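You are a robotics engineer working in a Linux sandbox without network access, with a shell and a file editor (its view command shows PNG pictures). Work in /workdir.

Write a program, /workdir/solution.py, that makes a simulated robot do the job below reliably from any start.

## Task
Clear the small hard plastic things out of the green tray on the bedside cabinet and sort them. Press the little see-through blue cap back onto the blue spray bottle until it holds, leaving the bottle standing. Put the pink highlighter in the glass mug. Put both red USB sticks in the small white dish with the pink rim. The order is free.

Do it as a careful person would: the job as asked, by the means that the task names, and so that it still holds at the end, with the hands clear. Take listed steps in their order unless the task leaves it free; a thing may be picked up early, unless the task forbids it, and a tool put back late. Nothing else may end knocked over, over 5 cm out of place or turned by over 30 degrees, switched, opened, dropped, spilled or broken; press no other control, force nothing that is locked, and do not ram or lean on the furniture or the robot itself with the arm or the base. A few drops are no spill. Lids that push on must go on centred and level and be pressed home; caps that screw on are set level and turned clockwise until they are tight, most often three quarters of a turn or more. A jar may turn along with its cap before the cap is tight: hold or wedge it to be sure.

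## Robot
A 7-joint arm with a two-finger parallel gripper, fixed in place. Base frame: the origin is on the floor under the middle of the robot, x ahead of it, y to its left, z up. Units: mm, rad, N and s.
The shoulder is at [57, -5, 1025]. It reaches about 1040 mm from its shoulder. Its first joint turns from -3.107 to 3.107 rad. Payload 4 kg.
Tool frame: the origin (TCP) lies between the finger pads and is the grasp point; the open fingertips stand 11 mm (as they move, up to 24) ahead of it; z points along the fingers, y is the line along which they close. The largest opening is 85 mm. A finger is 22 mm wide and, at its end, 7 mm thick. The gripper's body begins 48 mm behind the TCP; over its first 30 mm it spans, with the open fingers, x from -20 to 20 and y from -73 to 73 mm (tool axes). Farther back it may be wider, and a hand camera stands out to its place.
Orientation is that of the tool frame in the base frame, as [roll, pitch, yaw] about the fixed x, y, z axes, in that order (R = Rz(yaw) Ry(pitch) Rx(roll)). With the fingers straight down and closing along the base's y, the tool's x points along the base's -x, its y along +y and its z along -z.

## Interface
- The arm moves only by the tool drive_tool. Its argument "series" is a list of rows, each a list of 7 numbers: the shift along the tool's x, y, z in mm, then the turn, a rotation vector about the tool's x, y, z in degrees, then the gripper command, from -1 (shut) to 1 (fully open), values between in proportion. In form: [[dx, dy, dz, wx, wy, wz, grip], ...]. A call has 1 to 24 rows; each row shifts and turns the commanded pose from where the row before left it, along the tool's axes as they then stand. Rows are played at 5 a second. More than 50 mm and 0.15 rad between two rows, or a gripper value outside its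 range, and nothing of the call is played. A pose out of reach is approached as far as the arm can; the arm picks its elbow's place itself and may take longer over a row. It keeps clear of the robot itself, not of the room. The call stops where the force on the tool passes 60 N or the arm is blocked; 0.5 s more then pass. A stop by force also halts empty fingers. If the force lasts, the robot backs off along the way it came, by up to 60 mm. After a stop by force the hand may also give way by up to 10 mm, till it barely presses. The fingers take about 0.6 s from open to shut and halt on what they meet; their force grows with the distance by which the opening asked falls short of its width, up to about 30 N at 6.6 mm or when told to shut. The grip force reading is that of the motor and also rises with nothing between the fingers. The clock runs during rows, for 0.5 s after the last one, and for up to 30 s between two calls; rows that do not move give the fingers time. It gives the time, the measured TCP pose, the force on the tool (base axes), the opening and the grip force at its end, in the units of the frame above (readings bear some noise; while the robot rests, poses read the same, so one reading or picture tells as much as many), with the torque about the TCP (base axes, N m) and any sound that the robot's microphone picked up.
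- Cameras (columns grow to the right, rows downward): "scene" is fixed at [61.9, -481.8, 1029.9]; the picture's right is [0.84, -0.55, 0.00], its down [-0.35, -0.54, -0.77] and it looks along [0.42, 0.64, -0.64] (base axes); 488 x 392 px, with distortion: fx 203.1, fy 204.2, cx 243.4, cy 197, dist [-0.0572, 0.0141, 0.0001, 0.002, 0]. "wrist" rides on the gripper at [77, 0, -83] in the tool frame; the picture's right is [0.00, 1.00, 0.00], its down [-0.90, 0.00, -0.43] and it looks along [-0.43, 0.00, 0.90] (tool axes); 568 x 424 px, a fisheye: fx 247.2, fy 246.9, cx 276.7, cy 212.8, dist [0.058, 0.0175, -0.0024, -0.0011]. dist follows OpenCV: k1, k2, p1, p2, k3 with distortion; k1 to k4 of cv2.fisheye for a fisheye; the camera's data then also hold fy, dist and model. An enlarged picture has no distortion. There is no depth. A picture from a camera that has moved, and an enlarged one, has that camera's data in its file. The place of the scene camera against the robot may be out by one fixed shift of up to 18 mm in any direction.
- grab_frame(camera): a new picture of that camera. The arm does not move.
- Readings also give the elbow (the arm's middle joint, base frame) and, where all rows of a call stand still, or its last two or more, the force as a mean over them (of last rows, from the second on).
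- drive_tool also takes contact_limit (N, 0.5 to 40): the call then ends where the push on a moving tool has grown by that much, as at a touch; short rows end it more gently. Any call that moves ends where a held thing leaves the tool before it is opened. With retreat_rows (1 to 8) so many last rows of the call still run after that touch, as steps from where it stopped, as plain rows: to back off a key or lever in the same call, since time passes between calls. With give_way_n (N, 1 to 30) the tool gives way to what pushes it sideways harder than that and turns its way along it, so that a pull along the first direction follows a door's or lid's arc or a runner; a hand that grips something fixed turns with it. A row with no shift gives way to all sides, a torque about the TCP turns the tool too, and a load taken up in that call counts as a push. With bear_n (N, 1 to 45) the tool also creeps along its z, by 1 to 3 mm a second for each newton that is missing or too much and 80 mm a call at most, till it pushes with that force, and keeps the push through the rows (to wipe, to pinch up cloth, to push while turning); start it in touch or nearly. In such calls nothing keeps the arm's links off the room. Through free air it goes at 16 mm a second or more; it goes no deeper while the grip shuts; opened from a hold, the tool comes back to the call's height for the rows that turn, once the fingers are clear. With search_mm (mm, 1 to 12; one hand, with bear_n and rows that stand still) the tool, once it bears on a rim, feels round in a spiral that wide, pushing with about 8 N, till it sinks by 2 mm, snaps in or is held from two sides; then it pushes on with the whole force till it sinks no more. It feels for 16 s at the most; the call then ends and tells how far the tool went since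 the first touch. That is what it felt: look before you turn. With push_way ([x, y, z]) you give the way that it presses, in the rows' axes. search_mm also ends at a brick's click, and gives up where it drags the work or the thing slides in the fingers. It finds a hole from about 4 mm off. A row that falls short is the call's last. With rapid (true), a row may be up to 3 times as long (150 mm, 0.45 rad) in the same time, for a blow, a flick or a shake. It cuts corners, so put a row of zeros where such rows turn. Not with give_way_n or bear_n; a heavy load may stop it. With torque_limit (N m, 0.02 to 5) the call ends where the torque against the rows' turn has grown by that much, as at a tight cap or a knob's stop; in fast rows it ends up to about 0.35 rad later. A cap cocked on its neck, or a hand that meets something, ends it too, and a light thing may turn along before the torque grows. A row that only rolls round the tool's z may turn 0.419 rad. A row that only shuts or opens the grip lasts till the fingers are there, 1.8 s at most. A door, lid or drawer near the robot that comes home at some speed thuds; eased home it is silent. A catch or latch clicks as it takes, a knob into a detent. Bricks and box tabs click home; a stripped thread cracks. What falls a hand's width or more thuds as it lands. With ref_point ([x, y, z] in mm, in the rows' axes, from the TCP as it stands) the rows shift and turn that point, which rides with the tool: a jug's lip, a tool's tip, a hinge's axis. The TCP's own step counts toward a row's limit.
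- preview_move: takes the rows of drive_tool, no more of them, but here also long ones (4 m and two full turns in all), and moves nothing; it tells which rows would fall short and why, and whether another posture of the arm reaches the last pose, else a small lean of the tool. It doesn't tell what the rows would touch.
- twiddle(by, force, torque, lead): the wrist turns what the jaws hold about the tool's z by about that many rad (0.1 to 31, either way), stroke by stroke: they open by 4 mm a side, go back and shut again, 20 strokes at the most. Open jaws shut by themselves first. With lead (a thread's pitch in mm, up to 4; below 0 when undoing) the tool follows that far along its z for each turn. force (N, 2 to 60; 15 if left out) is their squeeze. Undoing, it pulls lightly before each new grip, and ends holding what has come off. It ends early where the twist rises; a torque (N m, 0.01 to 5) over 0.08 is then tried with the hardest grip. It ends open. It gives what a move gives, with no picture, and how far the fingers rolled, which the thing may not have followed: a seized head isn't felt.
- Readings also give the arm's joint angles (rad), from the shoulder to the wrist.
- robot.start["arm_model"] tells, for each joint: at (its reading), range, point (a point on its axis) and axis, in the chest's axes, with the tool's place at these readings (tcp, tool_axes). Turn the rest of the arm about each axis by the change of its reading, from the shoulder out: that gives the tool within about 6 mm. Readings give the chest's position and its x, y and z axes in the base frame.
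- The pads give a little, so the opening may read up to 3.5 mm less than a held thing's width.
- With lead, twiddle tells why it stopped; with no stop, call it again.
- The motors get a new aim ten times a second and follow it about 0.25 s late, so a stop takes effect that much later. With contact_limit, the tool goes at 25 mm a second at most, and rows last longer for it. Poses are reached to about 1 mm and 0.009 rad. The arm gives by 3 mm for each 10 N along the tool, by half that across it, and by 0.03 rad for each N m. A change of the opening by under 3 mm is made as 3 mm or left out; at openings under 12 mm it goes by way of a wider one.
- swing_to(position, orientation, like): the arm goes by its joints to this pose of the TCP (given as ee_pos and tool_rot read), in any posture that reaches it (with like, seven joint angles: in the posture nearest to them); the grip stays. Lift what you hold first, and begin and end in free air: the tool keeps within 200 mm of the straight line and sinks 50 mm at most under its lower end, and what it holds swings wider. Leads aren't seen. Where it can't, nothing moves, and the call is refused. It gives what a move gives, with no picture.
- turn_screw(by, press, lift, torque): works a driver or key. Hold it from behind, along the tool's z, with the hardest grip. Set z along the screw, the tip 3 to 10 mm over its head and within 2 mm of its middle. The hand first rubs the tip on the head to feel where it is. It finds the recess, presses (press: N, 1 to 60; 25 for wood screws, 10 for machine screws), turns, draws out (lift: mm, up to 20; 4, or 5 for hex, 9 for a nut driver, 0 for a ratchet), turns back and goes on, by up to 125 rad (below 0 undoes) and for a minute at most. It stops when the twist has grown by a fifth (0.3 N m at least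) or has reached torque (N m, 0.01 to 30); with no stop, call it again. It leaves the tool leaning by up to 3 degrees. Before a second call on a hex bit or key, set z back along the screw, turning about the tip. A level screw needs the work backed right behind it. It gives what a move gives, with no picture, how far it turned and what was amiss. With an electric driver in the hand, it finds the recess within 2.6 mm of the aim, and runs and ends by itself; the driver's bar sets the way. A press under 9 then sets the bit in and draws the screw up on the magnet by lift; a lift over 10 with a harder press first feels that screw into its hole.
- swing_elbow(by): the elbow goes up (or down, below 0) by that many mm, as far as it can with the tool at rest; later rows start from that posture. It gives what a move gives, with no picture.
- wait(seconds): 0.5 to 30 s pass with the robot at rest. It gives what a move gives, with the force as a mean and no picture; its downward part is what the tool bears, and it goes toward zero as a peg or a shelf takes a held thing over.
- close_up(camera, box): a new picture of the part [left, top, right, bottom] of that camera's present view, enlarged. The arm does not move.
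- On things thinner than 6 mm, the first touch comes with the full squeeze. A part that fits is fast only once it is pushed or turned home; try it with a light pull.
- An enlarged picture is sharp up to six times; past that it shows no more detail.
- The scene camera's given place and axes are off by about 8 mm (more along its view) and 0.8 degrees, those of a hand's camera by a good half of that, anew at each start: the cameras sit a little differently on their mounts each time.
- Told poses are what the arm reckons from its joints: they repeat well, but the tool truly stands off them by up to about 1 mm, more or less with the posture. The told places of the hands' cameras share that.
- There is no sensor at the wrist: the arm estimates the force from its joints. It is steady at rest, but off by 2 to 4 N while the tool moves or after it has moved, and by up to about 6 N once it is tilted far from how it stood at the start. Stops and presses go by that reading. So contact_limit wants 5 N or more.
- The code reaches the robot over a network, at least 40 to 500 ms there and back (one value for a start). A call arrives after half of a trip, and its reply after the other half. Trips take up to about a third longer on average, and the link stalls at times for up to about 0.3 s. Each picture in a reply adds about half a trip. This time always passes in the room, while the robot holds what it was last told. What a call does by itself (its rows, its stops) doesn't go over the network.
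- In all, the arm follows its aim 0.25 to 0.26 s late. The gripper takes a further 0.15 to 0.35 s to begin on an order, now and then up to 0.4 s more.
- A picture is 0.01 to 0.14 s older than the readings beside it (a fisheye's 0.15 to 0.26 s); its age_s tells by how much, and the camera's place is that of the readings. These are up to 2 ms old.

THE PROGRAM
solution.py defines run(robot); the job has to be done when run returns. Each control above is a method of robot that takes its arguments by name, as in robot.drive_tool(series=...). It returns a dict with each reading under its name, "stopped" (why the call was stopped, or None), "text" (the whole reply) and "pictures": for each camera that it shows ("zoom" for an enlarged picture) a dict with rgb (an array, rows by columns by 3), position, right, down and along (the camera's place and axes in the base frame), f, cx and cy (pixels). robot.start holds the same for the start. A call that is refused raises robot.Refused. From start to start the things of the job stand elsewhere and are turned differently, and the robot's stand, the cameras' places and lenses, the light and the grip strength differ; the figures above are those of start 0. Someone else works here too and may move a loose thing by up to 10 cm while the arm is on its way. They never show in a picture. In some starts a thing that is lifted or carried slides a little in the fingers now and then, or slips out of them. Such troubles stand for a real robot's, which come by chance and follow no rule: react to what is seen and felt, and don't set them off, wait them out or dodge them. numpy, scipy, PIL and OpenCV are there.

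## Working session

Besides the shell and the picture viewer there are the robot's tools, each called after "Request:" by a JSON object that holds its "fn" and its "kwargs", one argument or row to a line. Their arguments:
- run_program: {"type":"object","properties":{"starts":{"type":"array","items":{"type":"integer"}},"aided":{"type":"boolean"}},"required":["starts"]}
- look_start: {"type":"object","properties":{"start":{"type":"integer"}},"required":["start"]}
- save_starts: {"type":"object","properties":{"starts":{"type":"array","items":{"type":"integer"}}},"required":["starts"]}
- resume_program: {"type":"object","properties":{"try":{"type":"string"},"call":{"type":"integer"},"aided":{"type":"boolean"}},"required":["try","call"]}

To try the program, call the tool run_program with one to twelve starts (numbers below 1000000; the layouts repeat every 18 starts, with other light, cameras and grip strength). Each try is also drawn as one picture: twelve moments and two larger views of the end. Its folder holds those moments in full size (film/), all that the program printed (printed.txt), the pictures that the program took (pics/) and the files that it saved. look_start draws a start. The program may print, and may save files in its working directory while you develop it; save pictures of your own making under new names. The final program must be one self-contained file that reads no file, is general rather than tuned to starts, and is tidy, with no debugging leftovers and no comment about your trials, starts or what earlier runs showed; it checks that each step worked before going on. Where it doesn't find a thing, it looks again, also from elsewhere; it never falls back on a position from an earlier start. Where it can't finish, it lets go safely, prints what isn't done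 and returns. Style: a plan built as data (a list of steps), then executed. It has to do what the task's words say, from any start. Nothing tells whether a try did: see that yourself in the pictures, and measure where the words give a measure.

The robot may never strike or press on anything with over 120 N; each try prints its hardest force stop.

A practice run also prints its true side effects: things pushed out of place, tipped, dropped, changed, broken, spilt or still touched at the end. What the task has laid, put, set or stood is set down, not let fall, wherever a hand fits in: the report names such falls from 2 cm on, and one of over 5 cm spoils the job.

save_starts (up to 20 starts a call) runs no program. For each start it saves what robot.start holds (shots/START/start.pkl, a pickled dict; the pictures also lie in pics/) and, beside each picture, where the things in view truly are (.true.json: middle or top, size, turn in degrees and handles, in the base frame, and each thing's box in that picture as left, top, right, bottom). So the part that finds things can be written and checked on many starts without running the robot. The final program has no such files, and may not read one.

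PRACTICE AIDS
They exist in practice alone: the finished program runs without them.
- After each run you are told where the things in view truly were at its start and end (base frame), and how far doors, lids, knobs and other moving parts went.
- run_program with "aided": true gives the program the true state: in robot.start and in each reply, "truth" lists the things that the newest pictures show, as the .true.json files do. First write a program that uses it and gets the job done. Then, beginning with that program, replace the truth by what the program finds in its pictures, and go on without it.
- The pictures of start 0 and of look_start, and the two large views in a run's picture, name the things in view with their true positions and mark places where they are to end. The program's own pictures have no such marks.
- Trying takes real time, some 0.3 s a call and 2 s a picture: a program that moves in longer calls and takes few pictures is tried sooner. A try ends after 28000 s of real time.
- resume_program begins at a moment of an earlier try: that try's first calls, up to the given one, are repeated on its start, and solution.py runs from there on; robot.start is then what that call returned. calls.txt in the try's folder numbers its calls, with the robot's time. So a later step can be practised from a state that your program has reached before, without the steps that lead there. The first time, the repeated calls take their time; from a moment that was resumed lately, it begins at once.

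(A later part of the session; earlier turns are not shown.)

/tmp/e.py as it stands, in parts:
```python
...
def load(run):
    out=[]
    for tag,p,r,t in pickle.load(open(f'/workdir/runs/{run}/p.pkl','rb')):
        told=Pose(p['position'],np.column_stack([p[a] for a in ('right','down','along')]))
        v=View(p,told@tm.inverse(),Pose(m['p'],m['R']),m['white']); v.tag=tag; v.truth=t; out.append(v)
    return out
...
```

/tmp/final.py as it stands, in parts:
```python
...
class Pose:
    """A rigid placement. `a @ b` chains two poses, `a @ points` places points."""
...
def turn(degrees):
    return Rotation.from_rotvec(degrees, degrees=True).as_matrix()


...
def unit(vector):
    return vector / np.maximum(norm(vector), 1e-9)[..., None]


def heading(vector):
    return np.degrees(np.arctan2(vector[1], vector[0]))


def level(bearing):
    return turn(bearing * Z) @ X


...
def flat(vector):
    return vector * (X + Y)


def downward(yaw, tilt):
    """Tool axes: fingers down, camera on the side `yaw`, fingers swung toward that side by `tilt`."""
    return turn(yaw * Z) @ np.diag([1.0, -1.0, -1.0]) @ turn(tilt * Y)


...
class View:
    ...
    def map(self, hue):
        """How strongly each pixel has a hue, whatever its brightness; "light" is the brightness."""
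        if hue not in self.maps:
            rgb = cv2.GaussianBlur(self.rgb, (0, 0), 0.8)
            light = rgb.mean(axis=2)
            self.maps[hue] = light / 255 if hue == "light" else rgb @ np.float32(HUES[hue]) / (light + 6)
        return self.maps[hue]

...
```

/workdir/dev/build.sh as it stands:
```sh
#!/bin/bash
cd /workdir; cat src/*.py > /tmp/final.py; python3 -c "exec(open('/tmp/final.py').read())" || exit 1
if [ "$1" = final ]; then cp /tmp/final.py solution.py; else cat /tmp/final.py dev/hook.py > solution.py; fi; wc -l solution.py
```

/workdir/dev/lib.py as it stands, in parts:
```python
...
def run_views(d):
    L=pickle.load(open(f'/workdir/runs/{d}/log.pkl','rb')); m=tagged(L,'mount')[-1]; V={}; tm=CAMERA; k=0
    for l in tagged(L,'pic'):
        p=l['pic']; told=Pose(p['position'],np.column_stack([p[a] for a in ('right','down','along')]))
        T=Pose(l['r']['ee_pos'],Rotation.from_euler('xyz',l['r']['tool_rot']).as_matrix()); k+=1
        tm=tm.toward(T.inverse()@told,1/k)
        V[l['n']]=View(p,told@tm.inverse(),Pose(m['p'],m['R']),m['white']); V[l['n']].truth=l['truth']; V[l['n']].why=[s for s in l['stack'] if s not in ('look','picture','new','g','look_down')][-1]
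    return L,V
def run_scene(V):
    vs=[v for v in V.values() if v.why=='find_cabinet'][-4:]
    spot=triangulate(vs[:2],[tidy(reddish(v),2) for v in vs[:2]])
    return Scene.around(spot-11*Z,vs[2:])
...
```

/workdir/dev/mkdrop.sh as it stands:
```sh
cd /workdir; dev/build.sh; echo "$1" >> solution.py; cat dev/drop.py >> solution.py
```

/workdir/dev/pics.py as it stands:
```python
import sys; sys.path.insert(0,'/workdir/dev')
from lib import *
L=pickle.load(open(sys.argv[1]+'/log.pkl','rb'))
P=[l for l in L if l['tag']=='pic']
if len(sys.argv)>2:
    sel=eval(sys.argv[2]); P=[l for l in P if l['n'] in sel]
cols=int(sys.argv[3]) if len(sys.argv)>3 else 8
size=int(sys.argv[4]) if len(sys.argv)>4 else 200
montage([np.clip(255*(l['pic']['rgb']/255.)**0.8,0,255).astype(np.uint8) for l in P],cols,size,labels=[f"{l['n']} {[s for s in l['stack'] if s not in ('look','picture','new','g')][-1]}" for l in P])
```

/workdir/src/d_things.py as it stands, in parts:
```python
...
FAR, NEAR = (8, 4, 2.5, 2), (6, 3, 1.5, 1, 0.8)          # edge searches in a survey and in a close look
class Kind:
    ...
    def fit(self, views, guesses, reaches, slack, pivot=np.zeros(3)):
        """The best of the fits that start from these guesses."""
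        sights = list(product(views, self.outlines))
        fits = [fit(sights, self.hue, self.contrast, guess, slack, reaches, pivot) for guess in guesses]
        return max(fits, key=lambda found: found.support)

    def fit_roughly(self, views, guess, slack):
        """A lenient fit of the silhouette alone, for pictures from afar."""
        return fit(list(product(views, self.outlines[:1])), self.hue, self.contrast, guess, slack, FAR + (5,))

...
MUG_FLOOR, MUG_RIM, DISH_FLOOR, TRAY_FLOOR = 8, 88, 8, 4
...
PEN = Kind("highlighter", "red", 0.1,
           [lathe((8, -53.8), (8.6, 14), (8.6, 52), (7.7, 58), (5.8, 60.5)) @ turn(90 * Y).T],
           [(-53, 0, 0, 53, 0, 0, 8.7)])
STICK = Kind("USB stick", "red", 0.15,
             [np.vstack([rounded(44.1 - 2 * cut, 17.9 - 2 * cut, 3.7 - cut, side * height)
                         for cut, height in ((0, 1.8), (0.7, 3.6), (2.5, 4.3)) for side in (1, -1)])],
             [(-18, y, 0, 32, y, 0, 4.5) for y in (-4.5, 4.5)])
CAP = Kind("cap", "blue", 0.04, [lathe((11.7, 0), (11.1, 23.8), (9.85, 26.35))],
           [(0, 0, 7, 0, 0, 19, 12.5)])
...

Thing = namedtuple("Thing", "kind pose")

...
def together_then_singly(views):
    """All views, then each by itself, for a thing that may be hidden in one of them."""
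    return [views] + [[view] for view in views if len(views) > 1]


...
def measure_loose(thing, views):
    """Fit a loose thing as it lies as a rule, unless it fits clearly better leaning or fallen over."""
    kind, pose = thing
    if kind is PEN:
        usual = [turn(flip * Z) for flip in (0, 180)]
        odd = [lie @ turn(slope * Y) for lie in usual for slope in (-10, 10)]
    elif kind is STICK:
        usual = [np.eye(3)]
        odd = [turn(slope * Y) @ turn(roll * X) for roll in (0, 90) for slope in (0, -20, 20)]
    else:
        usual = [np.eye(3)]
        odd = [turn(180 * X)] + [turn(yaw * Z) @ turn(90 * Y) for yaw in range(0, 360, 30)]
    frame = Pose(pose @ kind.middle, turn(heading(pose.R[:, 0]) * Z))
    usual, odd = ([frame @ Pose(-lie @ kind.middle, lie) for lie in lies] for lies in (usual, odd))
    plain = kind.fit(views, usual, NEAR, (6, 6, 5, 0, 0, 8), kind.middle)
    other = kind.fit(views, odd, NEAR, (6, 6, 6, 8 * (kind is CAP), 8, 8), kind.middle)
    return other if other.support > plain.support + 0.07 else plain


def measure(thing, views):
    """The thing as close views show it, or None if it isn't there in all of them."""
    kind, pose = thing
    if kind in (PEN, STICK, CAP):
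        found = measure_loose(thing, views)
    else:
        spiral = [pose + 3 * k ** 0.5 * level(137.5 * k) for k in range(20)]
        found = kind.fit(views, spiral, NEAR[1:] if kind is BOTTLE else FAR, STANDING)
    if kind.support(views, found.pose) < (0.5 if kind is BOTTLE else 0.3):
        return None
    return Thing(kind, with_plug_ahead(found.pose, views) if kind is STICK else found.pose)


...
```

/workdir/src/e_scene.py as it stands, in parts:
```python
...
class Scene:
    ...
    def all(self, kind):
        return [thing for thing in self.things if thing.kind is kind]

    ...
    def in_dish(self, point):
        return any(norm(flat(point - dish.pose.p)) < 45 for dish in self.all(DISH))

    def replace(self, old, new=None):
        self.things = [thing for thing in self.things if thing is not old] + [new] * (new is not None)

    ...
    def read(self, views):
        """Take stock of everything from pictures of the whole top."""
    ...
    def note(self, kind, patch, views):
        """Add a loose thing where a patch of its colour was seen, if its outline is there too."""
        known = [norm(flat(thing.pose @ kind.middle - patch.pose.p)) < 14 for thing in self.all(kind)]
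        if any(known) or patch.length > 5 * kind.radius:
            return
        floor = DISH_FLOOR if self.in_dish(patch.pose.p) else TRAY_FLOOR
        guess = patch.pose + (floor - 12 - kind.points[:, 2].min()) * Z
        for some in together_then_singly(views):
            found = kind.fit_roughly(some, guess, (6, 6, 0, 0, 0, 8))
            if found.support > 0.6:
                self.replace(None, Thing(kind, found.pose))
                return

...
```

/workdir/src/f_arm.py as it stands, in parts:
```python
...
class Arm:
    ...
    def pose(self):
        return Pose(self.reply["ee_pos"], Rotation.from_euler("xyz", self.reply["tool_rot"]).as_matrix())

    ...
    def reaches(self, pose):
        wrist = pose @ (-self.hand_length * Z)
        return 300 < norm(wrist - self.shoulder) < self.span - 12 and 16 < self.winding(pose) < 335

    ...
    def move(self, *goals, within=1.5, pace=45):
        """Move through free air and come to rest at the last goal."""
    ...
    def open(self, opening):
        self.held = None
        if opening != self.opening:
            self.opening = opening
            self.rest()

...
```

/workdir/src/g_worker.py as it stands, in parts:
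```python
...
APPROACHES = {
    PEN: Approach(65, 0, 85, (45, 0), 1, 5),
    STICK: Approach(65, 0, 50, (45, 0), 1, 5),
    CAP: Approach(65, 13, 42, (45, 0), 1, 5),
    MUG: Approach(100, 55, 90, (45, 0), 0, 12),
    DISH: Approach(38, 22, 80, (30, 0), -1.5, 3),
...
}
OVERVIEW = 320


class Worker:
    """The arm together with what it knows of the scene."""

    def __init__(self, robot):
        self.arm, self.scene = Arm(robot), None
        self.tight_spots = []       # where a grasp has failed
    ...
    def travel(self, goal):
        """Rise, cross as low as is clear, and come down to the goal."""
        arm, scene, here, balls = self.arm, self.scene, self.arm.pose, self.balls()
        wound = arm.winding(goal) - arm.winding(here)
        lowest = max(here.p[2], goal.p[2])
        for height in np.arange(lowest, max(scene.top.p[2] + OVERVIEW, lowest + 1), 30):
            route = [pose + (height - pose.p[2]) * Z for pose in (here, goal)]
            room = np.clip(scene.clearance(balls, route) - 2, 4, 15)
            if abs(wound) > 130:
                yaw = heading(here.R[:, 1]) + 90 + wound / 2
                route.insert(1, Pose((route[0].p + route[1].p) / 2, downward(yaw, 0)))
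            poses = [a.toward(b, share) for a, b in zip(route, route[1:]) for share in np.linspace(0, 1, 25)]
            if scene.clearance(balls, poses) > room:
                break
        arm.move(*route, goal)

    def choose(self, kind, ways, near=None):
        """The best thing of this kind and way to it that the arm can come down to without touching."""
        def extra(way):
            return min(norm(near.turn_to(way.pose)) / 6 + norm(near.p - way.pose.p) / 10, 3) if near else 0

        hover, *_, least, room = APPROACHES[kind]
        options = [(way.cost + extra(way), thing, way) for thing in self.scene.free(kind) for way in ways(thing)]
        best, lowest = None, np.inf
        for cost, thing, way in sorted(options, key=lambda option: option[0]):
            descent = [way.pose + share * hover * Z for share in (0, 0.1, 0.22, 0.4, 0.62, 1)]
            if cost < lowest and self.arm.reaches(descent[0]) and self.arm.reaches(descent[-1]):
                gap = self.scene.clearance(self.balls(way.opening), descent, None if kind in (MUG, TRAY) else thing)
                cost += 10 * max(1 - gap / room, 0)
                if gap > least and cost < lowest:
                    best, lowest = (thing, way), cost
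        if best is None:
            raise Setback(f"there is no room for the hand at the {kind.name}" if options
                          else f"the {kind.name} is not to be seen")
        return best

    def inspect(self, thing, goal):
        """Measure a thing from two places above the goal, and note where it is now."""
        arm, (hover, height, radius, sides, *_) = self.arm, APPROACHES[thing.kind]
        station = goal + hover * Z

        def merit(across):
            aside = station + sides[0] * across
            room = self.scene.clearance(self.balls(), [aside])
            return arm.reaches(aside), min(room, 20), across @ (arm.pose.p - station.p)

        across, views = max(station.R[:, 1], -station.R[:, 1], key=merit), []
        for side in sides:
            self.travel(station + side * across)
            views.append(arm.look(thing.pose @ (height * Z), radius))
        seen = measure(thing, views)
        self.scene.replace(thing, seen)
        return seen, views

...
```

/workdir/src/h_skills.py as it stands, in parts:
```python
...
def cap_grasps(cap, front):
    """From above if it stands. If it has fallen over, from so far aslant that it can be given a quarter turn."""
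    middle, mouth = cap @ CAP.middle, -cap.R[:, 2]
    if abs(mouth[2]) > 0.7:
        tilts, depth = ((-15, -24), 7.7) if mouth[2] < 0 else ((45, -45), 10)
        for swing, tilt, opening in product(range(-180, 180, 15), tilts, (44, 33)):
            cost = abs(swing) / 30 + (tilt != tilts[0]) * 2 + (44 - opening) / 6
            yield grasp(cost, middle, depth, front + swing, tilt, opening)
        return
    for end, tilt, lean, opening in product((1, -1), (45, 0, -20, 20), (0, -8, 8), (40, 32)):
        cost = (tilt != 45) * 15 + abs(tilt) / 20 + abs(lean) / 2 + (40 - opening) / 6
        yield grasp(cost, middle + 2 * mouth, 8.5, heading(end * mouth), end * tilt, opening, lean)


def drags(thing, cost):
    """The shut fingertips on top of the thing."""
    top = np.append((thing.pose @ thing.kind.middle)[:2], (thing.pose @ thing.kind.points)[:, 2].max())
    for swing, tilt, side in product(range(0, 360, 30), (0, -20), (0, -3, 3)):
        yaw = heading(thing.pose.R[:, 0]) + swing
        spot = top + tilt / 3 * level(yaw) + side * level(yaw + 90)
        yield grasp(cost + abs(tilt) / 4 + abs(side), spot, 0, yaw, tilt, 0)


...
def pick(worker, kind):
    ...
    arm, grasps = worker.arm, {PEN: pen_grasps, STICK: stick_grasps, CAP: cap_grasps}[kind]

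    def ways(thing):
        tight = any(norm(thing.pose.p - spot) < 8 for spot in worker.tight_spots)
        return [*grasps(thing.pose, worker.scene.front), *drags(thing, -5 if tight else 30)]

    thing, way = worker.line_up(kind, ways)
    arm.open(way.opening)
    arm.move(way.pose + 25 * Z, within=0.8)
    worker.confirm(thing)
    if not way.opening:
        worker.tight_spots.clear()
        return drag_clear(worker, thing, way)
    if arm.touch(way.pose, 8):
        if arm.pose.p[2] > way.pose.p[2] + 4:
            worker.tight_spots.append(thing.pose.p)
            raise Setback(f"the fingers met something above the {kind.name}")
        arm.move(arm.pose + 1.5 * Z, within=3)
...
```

```bash
cd /workdir && for s in 21 27; do echo == $s; sed -n '/DROP/,$p' runs/024_start$s/notes.txt | grep -vE "SETBACK in|read top" | cut -c1-190 | head -70; done; echo; sed -n '/DROP/,$p' runs/024_start35/notes.txt | grep -vE "SETBACK in|read top" | cut -c1-190 | head -20
```

```text
== 21
[118] DROP cap [ 741.3 -112.7  542.1]
[121] SETBACK pick the cap slipped out of the fingers
[128] choose cap [ 753.1 -107.8  507.7] yaw 225 tilt -15 open 44 gap 10.9
[133] inspect cap (array([766.2, -95.9, 487.4]), array([-0.6,  0.6, -0.5]), 'yaw -56.5', [-1.0, 0.05, 0.01], ['0.82', '0.84'])
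[133] choose cap [ 744.9 -114.6  504. ] yaw 41 tilt 45 open 40 gap 13.4
[139] inspect cap (array([768.1, -95.1, 494.1]), array([1.4, 1.5, 3.9]), 'yaw 47.4', [-0.99, -0.02, -0.17], ['0.31', '0.92'])
[139] choose cap [ 746.8 -113.5  508.6] yaw 41 tilt 45 open 40 gap 13.4
[141] confirm cap True 0.73 [-0.4  0.2 -1.7] off: ['0.01', '0.00', '0.05', '0.17', '0.02', '0.09']
[145] hold cap [ 9.  -0.3 30. ] slant 58.2 [0.5 2.7 2.1] 23.2
[145] choose tray [704.2 -77.2 508.3] yaw 0 tilt 32 open 35 gap 38.8
[148]     drive_tool {'contact_limit': 6.5} stopped in row 8: the force on the tool chang [] [705.5 -77.4 512.1] [ 0.4 -1.1 -0.8] 23.2
[156] choose cap [713.7 -79.8 507.7] yaw 225 tilt -15 open 44 gap 41.0
[161] inspect cap (array([728.6, -74.6, 487.4]), array([-0.4,  0.6, -0.2]), 'yaw -118.5', [-1.0, 0.06, 0.03], ['0.78', '0.87'])
[161] choose cap [700.2 -74.1 504.2] yaw -1 tilt 45 open 40 gap 18.8
[167] inspect cap None
[173] choose cap [713.6 -79.7 507.7] yaw 225 tilt -15 open 44 gap 41.0
[178] inspect cap (array([728.6, -74.5, 487.3]), array([-0.4,  0.7, -0.3]), 'yaw 100.6', [-0.99, -0.14, 0.03], ['0.79', '0.88'])
[178] choose cap [700.3 -74.  504.1] yaw -1 tilt 45 open 40 gap 18.9
[184] inspect cap None
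[190] choose cap [713.7 -79.8 507.7] yaw 225 tilt -15 open 44 gap 41.0
[195] inspect cap (array([728.4, -74.8, 487.8]), array([-0.6,  0.5,  0.2]), 'yaw -101.5', [-0.99, 0.16, 0.03], ['0.76', '0.88'])
[195] choose cap [700.1 -74.3 504.6] yaw -1 tilt 45 open 40 gap 18.9
[201] inspect cap None
[207] SETBACK pick the hand could not be lined up with the cap
[213] choose cap [713.5 -79.4 507.7] yaw 225 tilt -15 open 44 gap 41.0
[218] inspect cap (array([729.2, -74.4, 486.5]), array([ 0.2,  0.9, -1.1]), 'yaw 126.6', [-1.0, -0.04, 0.03], ['0.78', '0.88'])
[218] choose cap [700.8 -73.8 503.3] yaw -1 tilt 45 open 40 gap 18.6
[224] inspect cap None
[230] choose cap [713.5 -79.9 507.7] yaw 225 tilt -15 open 44 gap 41.0
[235] inspect cap (array([729.7, -73.9, 485.6]), array([ 0.7,  1.4, -2.1]), 'yaw 135.4', [-1.0, -0.03, 0.03], ['0.79', '0.89'])
[235] choose cap [701.4 -73.3 502.3] yaw -1 tilt 45 open 40 gap 18.2
[241] inspect cap None
[247] choose cap [713.5 -79.7 507.7] yaw 225 tilt -15 open 44 gap 41.0
[252] inspect cap (array([728.8, -74.6, 487.1]), array([-0.1,  0.6, -0.5]), 'yaw -135.6', [-1.0, 0.03, 0.03], ['0.78', '0.86'])
[252] choose cap [700.5 -74.  503.9] yaw -1 tilt 45 open 40 gap 18.8
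[258] inspect cap None
[264] SETBACK pick the hand could not be lined up with the cap
[270] choose cap [713.6 -79.4 507.7] yaw 225 tilt -15 open 44 gap 41.0
[276] inspect cap (array([728.6, -74.7, 487.3]), array([-0.3,  0.6, -0.3]), 'yaw 100.7', [-0.99, -0.15, 0.03], ['0.78', '0.87'])
[276] choose cap [700.3 -74.2 504.1] yaw -1 tilt 45 open 40 gap 18.9
[282] inspect cap None
[288] choose cap [713.4 -79.8 507.7] yaw 225 tilt -15 open 44 gap 41.0
[293] inspect cap (array([728.3, -74.9, 487.8]), array([-0.7,  0.3,  0.3]), 'yaw -112.5', [-1.0, 0.09, 0.04], ['0.79', '0.89'])
[293] choose cap [699.9 -74.4 504.6] yaw -1 tilt 45 open 40 gap 19.0
[299] inspect cap (array([730.4, -75.7, 493.4]), array([ 1.7, -0.1,  3.2]), 'yaw -22.3', [-0.98, 0.06, -0.17], ['0.35', '0.83'])
[299] choose cap [702.3 -74.3 508. ] yaw -3 tilt 45 open 40 gap 22.5
[301] confirm cap True 0.57 [ 0.2  0.4 -2.2] off: ['0.00', '0.03', '0.07', '0.05', '0.13', '0.01']
[305] hold cap [ 3.5 -0.5 33.2] slant 43.5 [-0.6  0.7 -0.6] 23.5
[305] choose tray [708.5 -96.  502.6] yaw 240 tilt -44 open 36 gap 15.4
[306]     drive_tool {} stopped in row 17: the held thing left the to [] [707.1 -88.1 553.2] [-0.7 -0.2  1. ] 0.0
[307] SETBACK press_on_bottle the cap slipped out of the fingers
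[314] choose cap [712.5 -14.3 507.7] yaw 225 tilt -15 open 44 gap 7.0
[319] inspect cap (array([716.2,  -9. , 476.2]), array([-0.8, -0. ,  0.2]), 'yaw 64.5', [-0.0, -0.0, 1.0], ['0.88', '0.89'])
[319] choose cap [711.7 -13.5 508. ] yaw 225 tilt -15 open 44 gap 7.1
[321] confirm cap True 0.86 [ 0.1  0.1 -0.4] off: ['0.10', '0.07', '0.07', '0.02', '0.00', '0.04']
[325] hold cap [ 2.8  0.  33.4] slant 15.0 [-0.1  0.6 -0.6] 23.2
[325] choose spray bottle [705.5 275.3 668.3] yaw 225 tilt -15 open 40 gap 33.2
[330] inspect spray bottle (array([709.5, 280.5, 471.3]), array([-0.5,  0.5, -0.2]), 'yaw -0.0', [0.0, -0.0, 1.0], ['0.90', '0.92'])
[331] hold cap [ 3.1  0.  33.6] slant 14.9 [-0.2  0.7 -1.3] 23.2
[331] choose spray bottle [705.6 276.4 668. ] yaw 225 tilt -15 open 40 gap 32.6
[333] confirm spray bottle True 0.90 [-0.2 -0.3  0.5] off: ['0.05', '0.14', '0.00', '0.03', '0.07', '0.00']
[341]     drive_tool {} None ['heard: snap'] [705.2 276.6 668. ] [-1.5 -1.2 11.4] 23.2
[343] press [705.1 276.6 667.9] True [([705.4, 276.9, 672.9], 0.3), ([706.5, 275.9, 672.9], 0.4), ([705.5, 276.8, 673.1], 0.5), ([705.4, 276.2, 671.6], 3.4), ([705.1, 276.3, 669.0], 5.8), ([
[350] choose spray bottle [710.1 281.2 668.9] yaw 225 tilt -15 open 85 gap 28.0
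[354] inspect spray bottle (array([709.3, 280. , 472. ]), array([-0.7,  0. ,  0.5]), 'yaw -0.0', [0.0, -0.0, 1.0], ['0.85', '0.72'])
[354] cap on bottle True []
== 27
[117] DROP cap [ 775.8 -149.8  540.4]
[120] SETBACK pick the cap slipped out of the fingers
[127] choose spray bottle [554.6 167.4 668.7] yaw 225 tilt -15 open 85 gap 146.6
[131] inspect spray bottle (array([556.4, 167.7, 471.8]), array([ 0.4, -0.3,  0.3]), 'yaw -0.0', [0.0, -0.0, 1.0], ['0.96', '0.92'])
[131] cap on bottle False []
[135] choose cap [ 797.3 -165.5  507.5] yaw 135 tilt -15 open 44 gap 8.7
[142] inspect cap (array([ 808.4, -159.7,  488.3]), array([-0.6,  0.3,  0.4]), 'yaw 151.0', [-0.99, -0.1, 0.01], ['0.87', '0.98'])
[142] choose cap [ 799.9 -171.7  526.6] yaw 211 tilt -20 open 0 gap 12.9
[150] inspect cap (array([ 808.5, -160. ,  487.9]), array([-0.5,  0. ,  0. ]), 'yaw -81.6', [-1.0, 0.01, 0.01], ['0.92', '0.82'])
[150] choose cap [ 800.4 -169.9  526.2] yaw 128 tilt -20 open 0 gap 11.5
[153] SETBACK pick the arm did not get where it was sent
[161] choose spray bottle [554.8 167.8 668.7] yaw 225 tilt -15 open 85 gap 146.5
[165] inspect spray bottle (array([556.1, 167.5, 472.4]), array([ 0.1, -0.5,  0.9]), 'yaw -0.0', [0.0, -0.0, 1.0], ['0.98', '0.91'])
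[165] cap on bottle False []
[169] choose cap [ 796.2 -170.7  507.5] yaw 135 tilt -15 open 44 gap 5.9
[177] inspect cap (array([ 808.4, -159.9,  487.7]), array([-0.6,  0.2, -0.3]), 'yaw -34.2', [-1.0, 0.1, 0.0], ['0.89', '0.98'])
[177] choose cap [ 800.  -170.1  526. ] yaw 146 tilt -20 open 0 gap 11.3
[182] inspect cap (array([ 807.8, -158.1,  490.2]), array([-0.8,  1.8,  1.4]), 'yaw 130.4', [-0.98, -0.18, -0.06], ['0.81', '0.97'])
[182] choose cap [ 800.  -168.1  528.5] yaw 130 tilt -20 open 0 gap 14.2
[186] inspect cap (array([ 808.1, -159.4,  488.7]), array([-0.8,  0.6,  0.7]), 'yaw 146.9', [-1.0, -0.06, -0.0], ['0.92', '0.77'])
[186] choose cap [ 799.6 -171.3  527. ] yaw 207 tilt -20 open 0 gap 15.9
[189] SETBACK pick the arm did not get where it was sent
[196] SETBACK survey the arm did not get where it was sent
[198] choose cap [ 799.6 -171.3  527. ] yaw 207 tilt -20 open 0 gap 15.9
[203] inspect cap (array([ 807.7, -160.1,  489.6]), array([-1.3, -0. ,  1.7]), 'yaw 151.1', [-0.99, -0.12, 0.01], ['0.93', '0.82'])
[203] choose cap [ 799.2 -172.   527.9] yaw 211 tilt -20 open 0 gap 13.1
[205] confirm cap True 0.79 [ 0.7  0.3 -1.4] off: ['0.12', '0.03', '0.01', '0.01', '0.09', '0.06']
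[206]     drive_tool {'contact_limit': 5} stopped in row 17: the force on the tool chan [] [ 799.6 -171.8  524.9] [0.9 1.7 0.5] 0.0
[214] choose spray bottle [554.5 167.8 668.7] yaw 225 tilt -15 open 85 gap 146.5
[218] inspect spray bottle (array([555.9, 167.1, 472.9]), array([-0.1, -0.9,  1.4]), 'yaw -0.0', [0.0, -0.0, 1.0], ['0.97', '0.90'])
[218] cap on bottle False []
[222] choose spray bottle [555.2 166.3 668.7] yaw 225 tilt -15 open 85 gap 146.5
[226] inspect spray bottle (array([556.1, 167.5, 472.2]), array([ 0.1, -0.5,  0.7]), 'yaw -0.0', [0.0, -0.0, 1.0], ['0.97', '0.90'])
[226] cap on bottle False []
[230] choose spray bottle [554.4 168.  668.7] yaw 225 tilt -15 open 85 gap 146.8
[234] inspect spray bottle (array([556.4, 167.7, 472. ]), array([ 0.4, -0.3,  0.5]), 'yaw -0.0', [0.0, -0.0, 1.0], ['0.96', '0.90'])
[234] cap on bottle False []
[238] choose spray bottle [555.2 165.8 668.7] yaw 225 tilt -15 open 85 gap 146.6
[242] inspect spray bottle (array([556.2, 167.7, 472.1]), array([ 0.2, -0.3,  0.6]), 'yaw -0.0', [0.0, -0.0, 1.0], ['0.95', '0.89'])
[242] cap on bottle False []
[247] choose spray bottle [554.4 167.8 668.7] yaw 225 tilt -15 open 85 gap 146.6
[251] inspect spray bottle (array([556.2, 167.5, 472.4]), array([ 0.2, -0.5,  0.9]), 'yaw -0.0', [0.0, -0.0, 1.0], ['0.96', '0.92'])
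[251] cap on bottle False []
[255] choose spray bottle [555.4 166.3 668.7] yaw 225 tilt -15 open 85 gap 146.5
[259] inspect spray bottle (array([556.3, 167.6, 472.2]), array([ 0.3, -0.4,  0.7]), 'yaw -0.0', [0.0, -0.0, 1.0], ['0.97', '0.89'])
[259] cap on bottle False []

[139] DROP cap [ 705.4 -151.   542. ]
[142] SETBACK pick the cap slipped out of the fingers
[149] choose spray bottle [674.1 242.8 668.9] yaw 225 tilt -15 open 85 gap 27.8
[153] inspect spray bottle (array([674.6, 244. , 472. ]), array([ 0.6, -1. ,  0.5]), 'yaw 0.0', [0.0, -0.0, 1.0], ['0.91', '0.89'])
[153] cap on bottle False []
[157] choose cap [ 704.4 -152.5  507.6] yaw 225 tilt -15 open 44 gap 15.1
[162] inspect cap (array([ 717.9, -134.1,  486.9]), array([-0.2,  0.1, -0.5]), 'yaw 175.1', [-1.0, -0.09, 0.05], ['0.79', '0.80'])
[162] choose cap [ 702.5 -157.8  503.9] yaw 57 tilt 45 open 40 gap 12.2
[168] inspect cap (array([ 705.7, -155.1,  488.2]), array([1.2, 1.1, 1. ]), 'yaw 88.5', [-1.0, 0.03, 0.06], ['0.31', '0.82'])
[168] choose cap [ 711.3 -145.4  504.7] yaw 240 tilt 0 open 40 gap 17.1
[173] inspect cap (array([ 717.8, -134.2,  487. ]), array([-0.3, -0.1, -0.5]), 'yaw -159.6', [-1.0, -0.02, 0.03], ['0.79', '0.82'])
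[173] choose cap [ 702.3 -157.9  503.9] yaw 57 tilt 45 open 40 gap 12.7
[178] inspect cap None
[185] choose spray bottle [674.3 243.2 668.9] yaw 225 tilt -15 open 85 gap 27.4
[189] inspect spray bottle (array([674.8, 244.4, 471.5]), array([ 0.8, -0.6,  0. ]), 'yaw 0.0', [-0.0, -0.0, 1.0], ['0.91', '0.89'])
[189] cap on bottle False []
[193] choose cap [ 704.5 -152.6  507.6] yaw 225 tilt -15 open 44 gap 15.1
[198] inspect cap (array([ 717.2, -134.4,  487.9]), array([-0.9, -0.3,  0.5]), 'yaw -65.1', [-1.0, 0.08, 0.05], ['0.79', '0.80'])
[198] choose cap [ 701.7 -158.1  504.9] yaw 57 tilt 45 open 40 gap 13.5
[204] inspect cap (array([ 703.5, -154.9,  493. ]), array([-0. ,  0.7,  5.9]), 'yaw 84.8', [-1.0, 0.04, 0.07], ['0.33', '0.75'])
```

```bash
cd /workdir && python3 - <<'E'
import pickle,numpy as np
np.set_printoptions(precision=2,suppress=True,linewidth=200)
L=pickle.load(open('/workdir/runs/024_start27/log.pkl','rb'))
for l in L:
    if l['tag']=='move' and (148<l['n']<158 or 184<l['n']<211): print(l['n'],l['name'],len(l['kw'].get('series',[])),np.array(l['r']['ee_pos']),np.array(l['r']['joint angles']),l['r']['stopped'], [t['centre'] for t in l['r'].get('truth') or [] if 'spray cap' in t['name']])
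print(pickle.load(open('/workdir/shots/0/start.pkl','rb'))['arm_model']['range'])
E
python3 dev/pics.py runs/024_start27 "[205,212,214,220,222,228]" 3 500
```

```text
149 drive_tool 6 [ 799.9 -171.5  591.9] [-0.05  1.87  1.93  0.65 -2.36  1.41 -1.92] None [[802.0, -171.0, 488.0]]
151 drive_tool 24 [ 790.2 -176.7  771.9] [-0.29  1.5   2.11  0.03 -2.34  1.61 -1.24] None [[802.0, -171.0, 488.0]]
152 drive_tool 24 [ 787.  -175.6  771.3] [-0.29  1.49  2.11  0.02 -2.31  1.62 -1.1 ] None [[802.0, -171.0, 488.0]]
153 drive_tool 20 [ 785.5 -174.4  771.5] [-0.29  1.49  2.1   0.02 -2.31  1.62 -1.03] None [[802.0, -171.0, 488.0]]
154 drive_tool 6 [ 784.7 -173.6  780.9] [-0.28  1.48  2.13  0.03 -2.33  1.64 -1.03] None [[802.0, -171.0, 488.0]]
155 drive_tool 4 [ 783.1 -173.1  821. ] [-0.28  1.43  2.1   0.03 -2.3   1.68 -1.04] None [[802.0, -171.0, 488.0]]
156 drive_tool 15 [781.7   0.8 792. ] [ 0.22  1.6   2.11  0.7  -2.19  1.83 -1.92] None []
157 drive_tool 3 [780.1   1.1 791. ] [ 0.24  1.61  2.11  0.73 -2.19  1.84 -1.9 ] None []
185 drive_tool 6 [ 800.  -168.8  593.4] [ 0.16  1.94  2.15  0.72 -2.09  1.32  2.69] None [[802.0, -171.0, 488.0]]
187 drive_tool 24 [ 793.1 -159.1  773.2] [-0.09  1.49  2.08  0.04 -1.87  1.62  1.13] None [[802.0, -171.0, 488.0]]
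188 drive_tool 24 [ 789.2 -158.   772.3] [-0.1   1.49  2.08  0.04 -1.91  1.63  0.98] None [[802.0, -171.0, 488.0]]
189 drive_tool 21 [ 787.5 -158.7  772.8] [-0.1   1.49  2.07  0.04 -1.9   1.64  0.91] None [[802.0, -171.0, 488.0]]
190 drive_tool 6 [ 787.6 -158.2  783.1] [-0.11  1.48  2.1   0.03 -1.93  1.65  0.91] None [[802.0, -171.0, 488.0]]
191 drive_tool 4 [ 786.3 -157.8  812.8] [-0.11  1.44  2.08  0.04 -1.91  1.68  0.92] None [[802.0, -171.0, 488.0]]
192 drive_tool 3 [ 785.5 -158.4  817.4] [-0.1   1.44  2.08  0.07 -1.9   1.7   0.94] None [[802.0, -171.0, 488.0]]
193 drive_tool 3 [ 785.1 -158.5  820.7] [-0.1   1.43  2.1   0.04 -1.92  1.7   0.93] None [[802.0, -171.0, 488.0]]
194 drive_tool 3 [ 785.3 -157.   822.4] [-0.1   1.43  2.09  0.06 -1.92  1.7   0.93] None [[802.0, -171.0, 488.0]]
195 drive_tool 24 [ 782.  -144.3  821.4] [-0.1   1.42  2.11  0.04 -1.96  1.72  0.66] None [[802.0, -171.0, 488.0]]
196 drive_tool 14 [ 731.2 -160.7  790.3] [ 0.01  1.54  2.03  0.48 -1.87  1.86 -0.05] None [[802.0, -171.0, 488.0]]
197 drive_tool 6 [ 731.1 -160.8  800.4] [ 0.    1.53  2.07  0.47 -1.91  1.88 -0.06] None [[802.0, -171.0, 488.0]]
198 drive_tool 4 [ 731.  -161.3  840.5] [-0.02  1.46  2.05  0.39 -1.87  1.91 -0.09] None [[802.0, -171.0, 488.0]]
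199 drive_tool 24 [ 778.7 -130.6  840.1] [ 0.14  1.48  1.81  0.95 -1.97  1.72 -1.91] None [[802.0, -171.0, 488.0]]
200 drive_tool 12 [ 779.  -130.9  591.6] [ 0.13  1.83  1.67  0.92 -2.17  1.39 -1.84] None [[802.0, -171.0, 488.0]]
202 drive_tool 6 [ 799.  -171.5  592.2] [-0.01  1.81  1.7   0.71 -2.15  1.34 -1.91] None [[802.0, -171.0, 488.0]]
204 drive_tool 4 [ 799.3 -171.8  553. ] [-0.08  1.84  1.67  0.55 -2.14  1.27 -1.89] None [[802.0, -171.0, 488.0]]
206 drive_tool 18 [ 799.6 -171.8  524.9] [-0.12  1.88  1.7   0.45 -2.16  1.22 -1.93] stopped in row 17: the force on the tool changed by as much as was asked; the commanded pose now lies on the row's line, as far along as the tool got [[802.0, -171.0, 488.0]]
207 drive_tool 4 [ 799.7 -171.9  524.7] [-0.12  1.88  1.7   0.45 -2.16  1.22 -1.92] None [[802.0, -171.0, 488.0]]
208 drive_tool 10 [ 781.7 -155.7  522. ] [-0.01  1.9   1.66  0.67 -2.19  1.26 -1.82] None [[796.0, -166.0, 488.0]]
209 drive_tool 6 [ 782.5 -155.1  562.2] [ 0.03  1.85  1.67  0.76 -2.17  1.34 -1.8 ] None [[796.0, -166.0, 488.0]]
210 drive_tool 17 [778.8   2.3 791. ] [ 0.27  1.54  1.87  0.75 -1.94  1.75 -1.84] None []
[[-3.05433, 3.05433], [-2.19911, 2.19911], [-3.05433, 3.05433], [0.03491, 2.53073], [-3.05433, 3.05433], [-2.04204, 2.04204], [-3.05433, 3.05433]]
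```

View /tmp/a.png

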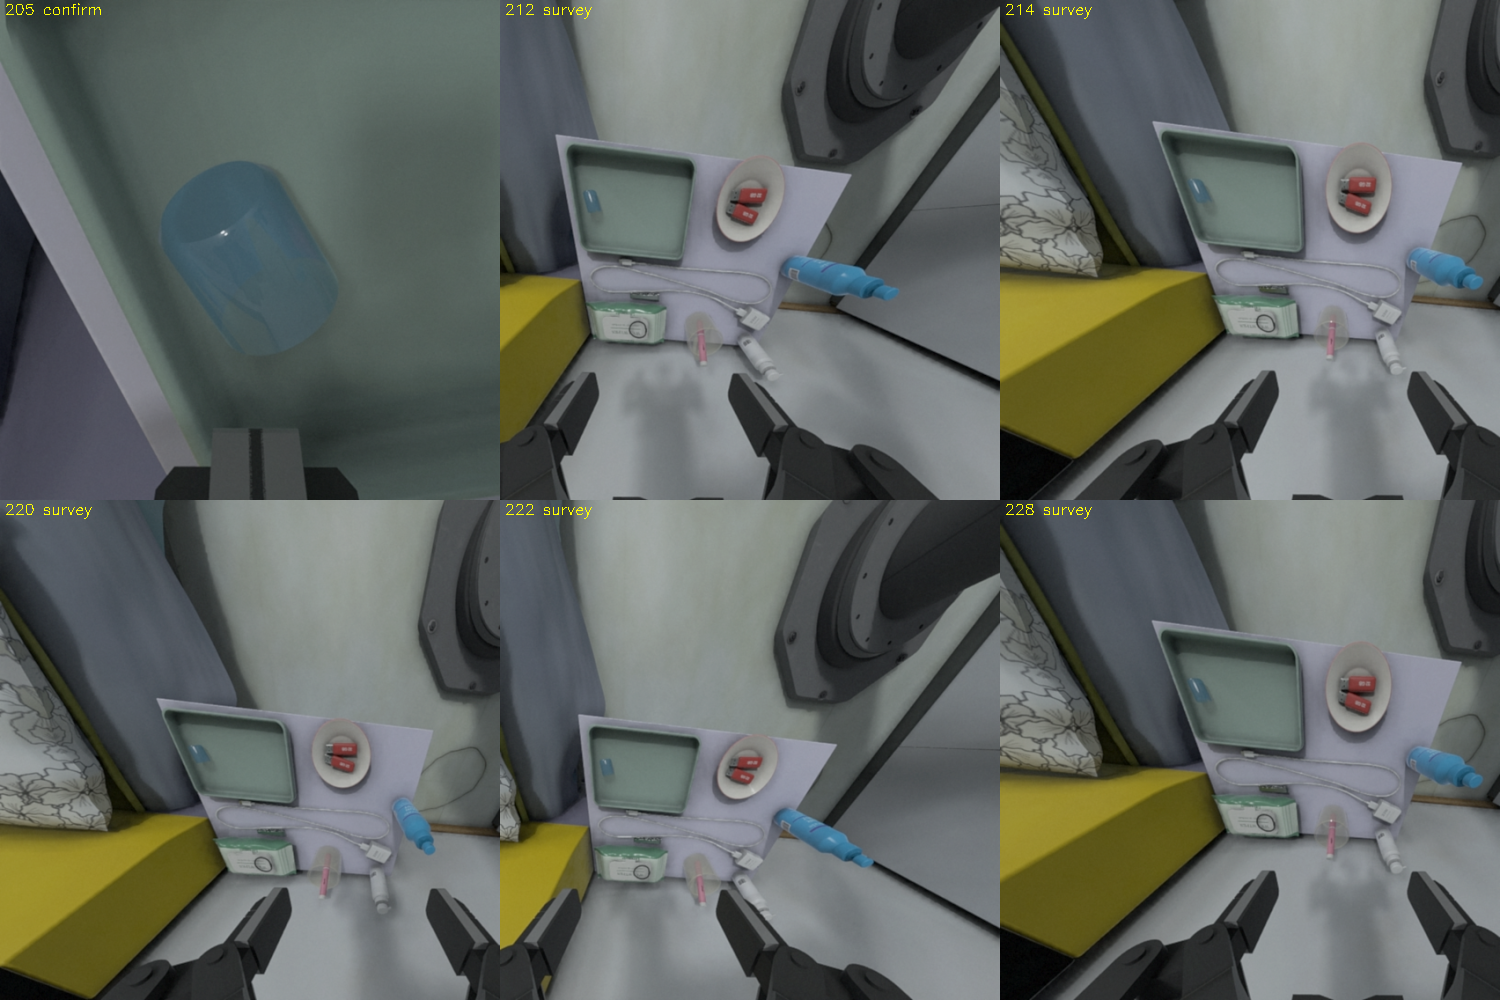

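```bash
cd /workdir && python3 - <<'E'
import pickle,numpy as np,glob
np.set_printoptions(precision=2,suppress=True,linewidth=200)
for d in sorted(glob.glob('/workdir/runs/02[034]*')):
    L=pickle.load(open(d+'/log.pkl','rb'))
    M=[l['r'] for l in L if l['tag']=='move'][1:]
    J=np.array([r['joint angles'] for r in M]); E=np.array([r['elbow'] for r in M])
    print(d[-11:],'j3',J[:,2].min(),J[:,2].max(),'j4 min',J[:,3].min(),'j6',J[:,5].min(),J[:,5].max(),'j7',J[:,6].min(),J[:,6].max(),'elbow z',E[:,2].min(),E[:,2].max(), 'y',E[:,1].min(),E[:,1].max())
E
```

```text
020_start13 j3 -0.958 0.775 j4 min 0.417 j6 -0.309 1.538 j7 -2.499 2.299 elbow z 951.0 1405.2 y -170.0 288.0
020_start14 j3 -1.194 0.78 j4 min 0.431 j6 -0.326 1.585 j7 -2.735 2.196 elbow z 932.9 1403.9 y -213.9 297.9
020_start15 j3 -1.293 0.829 j4 min 0.75 j6 -0.494 1.532 j7 -2.693 2.119 elbow z 941.1 1405.9 y -253.8 299.0
020_start16 j3 -1.295 0.834 j4 min 0.754 j6 -0.494 1.525 j7 -2.686 2.117 elbow z 941.0 1405.0 y -254.0 299.1
020_start19 j3 -0.682 0.749 j4 min 0.679 j6 -0.403 1.059 j7 -2.414 -1.011 elbow z 995.9 1405.9 y -200.1 199.8
020_start24 j3 -0.675 0.733 j4 min 0.679 j6 -0.394 1.084 j7 -2.402 -0.956 elbow z 992.9 1405.9 y -175.1 198.0
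023_start21 j3 -1.185 0.754 j4 min 0.466 j6 -0.302 1.55 j7 -2.613 2.356 elbow z 947.1 1405.1 y -225.1 253.9
023_start27 j3 -0.658 0.681 j4 min 0.316 j6 -0.225 1.347 j7 -2.405 2.314 elbow z 973.1 1405.1 y -161.9 198.1
023_start30 j3 -1.253 0.838 j4 min 0.754 j6 -0.496 1.541 j7 -2.712 2.142 elbow z 937.9 1405.2 y -248.9 298.0
023_start31 j3 -1.164 0.775 j4 min 0.436 j6 -0.326 1.578 j7 -2.717 2.213 elbow z 934.0 1404.9 y -190.9 297.1
023_start32 j3 -1.225 0.785 j4 min 0.454 j6 -0.33 1.555 j7 -2.723 2.215 elbow z 938.9 1406.1 y -206.0 293.9
023_start33 j3 -1.103 0.808 j4 min 0.738 j6 -0.454 1.482 j7 -2.435 2.213 elbow z 961.1 1404.7 y -228.9 291.0
024_start21 j3 -1.271 1.272 j4 min 0.37 j6 -0.747 1.489 j7 -2.475 2.412 elbow z 864.0 1405.1 y -360.8 295.0
024_start27 j3 -0.623 2.255 j4 min 0.021 j6 -0.216 1.909 j7 -2.416 3.06 elbow z 836.0 1405.1 y -271.8 364.0
024_start34 j3 -1.065 1.59 j4 min 0.71 j6 -1.169 1.662 j7 -2.435 2.21 elbow z 832.0 1406.0 y -392.1 359.1
024_start35 j3 -1.456 0.796 j4 min 0.386 j6 -0.456 1.588 j7 -2.793 2.368 elbow z 880.9 1405.0 y -360.0 251.0
```

```bash
cd /workdir && python3 - <<'E'
def sub(p,*pairs):
    s=open(p).read()
    for a,b in pairs:
        assert s.count(a)==1,(p,a,s.count(a))
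        s=s.replace(a,b)
    open(p,'w').write(s)
sub('src/d_things.py',
('''Thing = namedtuple(''','''LOOSE = PEN, STICK, CAP

Thing = namedtuple('''),
('''    other = kind.fit(views, odd, NEAR, (6, 6, 6, 8 * (kind is CAP), 8, 8), kind.middle)
''','''    other = kind.fit(views, odd, NEAR, (6, 6, 6, 8, 1, 0) if kind is CAP else (6, 6, 6, 0, 8, 8), kind.middle)
'''),
('    if kind in (PEN, STICK, CAP):\n','    if kind in LOOSE:\n'))
sub('src/e_scene.py',
('''        floor = DISH_FLOOR if self.in_dish(patch.pose.p) else TRAY_FLOOR
        guess = patch.pose + (floor - 12 - kind.points[:, 2].min()) * Z
        for some in together_then_singly(views):
            found = kind.fit_roughly(some, guess, (6, 6, 0, 0, 0, 8))
''','''        floor = self.top.p[2] + (DISH_FLOOR if self.in_dish(patch.pose.p) else TRAY_FLOOR)
        fallen = [turn(yaw * Z) @ turn(90 * Y) for yaw in range(0, 360, 45) if kind is CAP]
        for axes, some in product([patch.pose.R] + fallen, together_then_singly(views)):
            guess = Pose(flat(patch.pose.p - axes @ kind.middle) + (floor - min(kind.points @ axes[2])) * Z, axes)
            upward = abs(axes[2])
            found = kind.fit_roughly(some, guess, np.append(6 - 6 * upward, 8 * upward))
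'''))
sub('src/g_worker.py',
('''OVERVIEW = 320

''','''OVERVIEW = 320


def lookout(kind, goal):
    """The pose from which a thing is measured: over the goal, and drawn back from a thing to be taken."""
    return goal + APPROACHES[kind].hover * (Z - flat(goal.R[:, 2]) * (kind in LOOSE))

'''),
('''                route.insert(1, Pose((route[0].p + route[1].p) / 2, downward(yaw, 0)))
''','''                midway = Pose((route[0].p + route[1].p) / 2, downward(yaw, 0))
                nearer = [midway + -back * unit(flat(midway.p)) for back in range(0, 200, 20)]
                route.insert(1, next(filter(arm.reaches, nearer), midway))
'''),
('''            if cost < lowest and self.arm.reaches(descent[0]) and self.arm.reaches(descent[-1]):
''','''            descent.append(lookout(kind, way.pose))
            if cost < lowest and all(map(self.arm.reaches, descent)):
'''),
('''        arm, (hover, height, radius, sides, *_) = self.arm, APPROACHES[thing.kind]
        station = goal + hover * Z
''','''        arm, (_, height, radius, sides, *_) = self.arm, APPROACHES[thing.kind]
        station = lookout(thing.kind, goal)
'''),
('''        for cost, thing, way in sorted(options, key=lambda option: option[0]):
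''','''        for cost, thing, way in sorted(options, key=lambda option: option[0]):
            if cost >= lowest:
                break
'''),
('if cost < lowest and all(map','if all(map'))
sub('src/h_skills.py',
('''(45, 0, -20, 20), (0, -8, 8), (40, 32)):''','''(45, 0, -20, 20), (0, -8, 8, -16, 16), (40, 32)):'''),
('''middle + 2 * mouth, 8.5,''','''middle + 2 * mouth, 10,'''),
('''    for swing, tilt, side in product(range(0, 360, 30), (0, -20), (0, -3, 3)):
        yaw = heading(thing.pose.R[:, 0]) + swing
        spot = top + tilt / 3 * level(yaw) + side * level(yaw + 90)
''','''    for yaw, tilt, side in product(range(0, 360, 15), (0, -20), (0, -3, 3)):
        spot = top + tilt / 3 * level(yaw) + side * level(yaw + 90)
'''),
('''    arm.move(way.pose + 25 * Z, within=0.8)
''','''    arm.move(way.pose + 45 * Z, way.pose + 25 * Z, within=0.8)
'''))
E
cat > /tmp/t6.py <<'E'
import sys; sys.path.insert(0,'/workdir/dev')
from lib import *
import time
np.set_printoptions(precision=1,suppress=True)
for d in sorted(glob.glob('/workdir/runs/024*')):
    d=d.split('/')[-1]; L,V=run_views(d); sc=run_scene(V)
    S=[(n,v) for n,v in V.items() if v.why=='survey']
    out=[]
    for (n,a),(m,b) in list(zip(S[::2],S[1::2]))[:12]:
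        t=time.time(); sc.read([a,b]); caps=sc.all(CAP)
        out.append(f"{m}:{[(c.pose@CAP.middle).round().tolist()+[round(c.pose.R[2,2])] for c in caps]} {time.time()-t:.1f}s")
    print(d,*out,sep='\n   ')
E
python3 /tmp/t6.py
```

```text
024_start21
   18:[[753.0, -117.0, 489.0, 1]] 1.3s
   50:[[753.0, -117.0, 489.0, 1]] 0.9s
   80:[[753.0, -117.0, 489.0, 1]] 1.0s
   108:[[753.0, -117.0, 489.0, 1]] 1.0s
   128:[[758.0, -103.0, 489.0, 1]] 0.9s
   156:[[718.0, -75.0, 489.0, 1]] 0.9s
   173:[[718.0, -75.0, 489.0, 1]] 0.8s
   190:[[718.0, -75.0, 489.0, 1]] 0.9s
   207:[[718.0, -75.0, 489.0, 1]] 0.8s
   213:[[719.0, -72.0, 489.0, 1]] 0.8s
   230:[[718.0, -76.0, 489.0, 1]] 0.8s
   247:[[718.0, -75.0, 489.0, 1]] 0.8s
024_start27
   19:[[789.0, -154.0, 489.0, 1]] 0.9s
   50:[[788.0, -154.0, 489.0, 1]] 0.8s
   80:[[789.0, -154.0, 489.0, 1]] 0.8s
   107:[[788.0, -154.0, 489.0, 1]] 0.8s
   127:[[802.0, -174.0, 487.0, 0]] 0.9s
   135:[[803.0, -174.0, 487.0, 0]] 0.9s
   161:[[802.0, -175.0, 487.0, 0]] 0.9s
   169:[[800.0, -176.0, 489.0, 1]] 0.9s
   214:[[796.0, -169.0, 487.0, 0]] 0.9s
   222:[[795.0, -168.0, 487.0, 0]] 1.0s
   230:[[796.0, -168.0, 487.0, 0]] 1.0s
   238:[[796.0, -168.0, 487.0, 0]] 1.0s
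024_start34
   18:[[683.0, -116.0, 490.0, 1]] 0.8s
   55:[[683.0, -116.0, 490.0, 1]] 0.8s
   85:[[683.0, -116.0, 490.0, 1]] 0.8s
   116:[[683.0, -116.0, 490.0, 1]] 0.8s
   136:[[708.0, -103.0, 490.0, 1]] 0.8s
   167:[[645.0, -74.0, 490.0, 1]] 0.9s
   184:[[645.0, -74.0, 490.0, 1]] 0.9s
   202:[[645.0, -74.0, 490.0, 1]] 0.8s
   219:[[645.0, -74.0, 490.0, 1]] 0.8s
   225:[[645.0, -74.0, 490.0, 1]] 0.8s
   243:[[645.0, -74.0, 490.0, 1]] 0.8s
   260:[[646.0, -74.0, 490.0, 1]] 0.8s
024_start35
   18:[[717.0, -155.0, 489.0, 1]] 0.8s
   50:[[717.0, -154.0, 489.0, 1]] 0.8s
   80:[[718.0, -155.0, 489.0, 1]] 0.8s
   98:[[718.0, -155.0, 489.0, 1]] 0.8s
   128:[[718.0, -154.0, 489.0, 1]] 0.8s
   149:[[710.0, -147.0, 487.0, 0]] 0.9s
   157:[[709.0, -148.0, 489.0, 1]] 0.8s
   185:[[710.0, -147.0, 487.0, 0]] 0.9s
   193:[[709.0, -148.0, 489.0, 1]] 0.8s
   212:[[710.0, -147.0, 487.0, 0]] 1.0s
   220:[[709.0, -148.0, 489.0, 1]] 0.8s
   239:[[710.0, -147.0, 487.0, 0]] 0.9s
```

```bash
cd /workdir && bash dev/mkdrop.sh "SEED=3; SHARE=0.9; LIFT=1.5; TILT=45; BUDGET={'cap':1}"
```

```text
1363 solution.py
```

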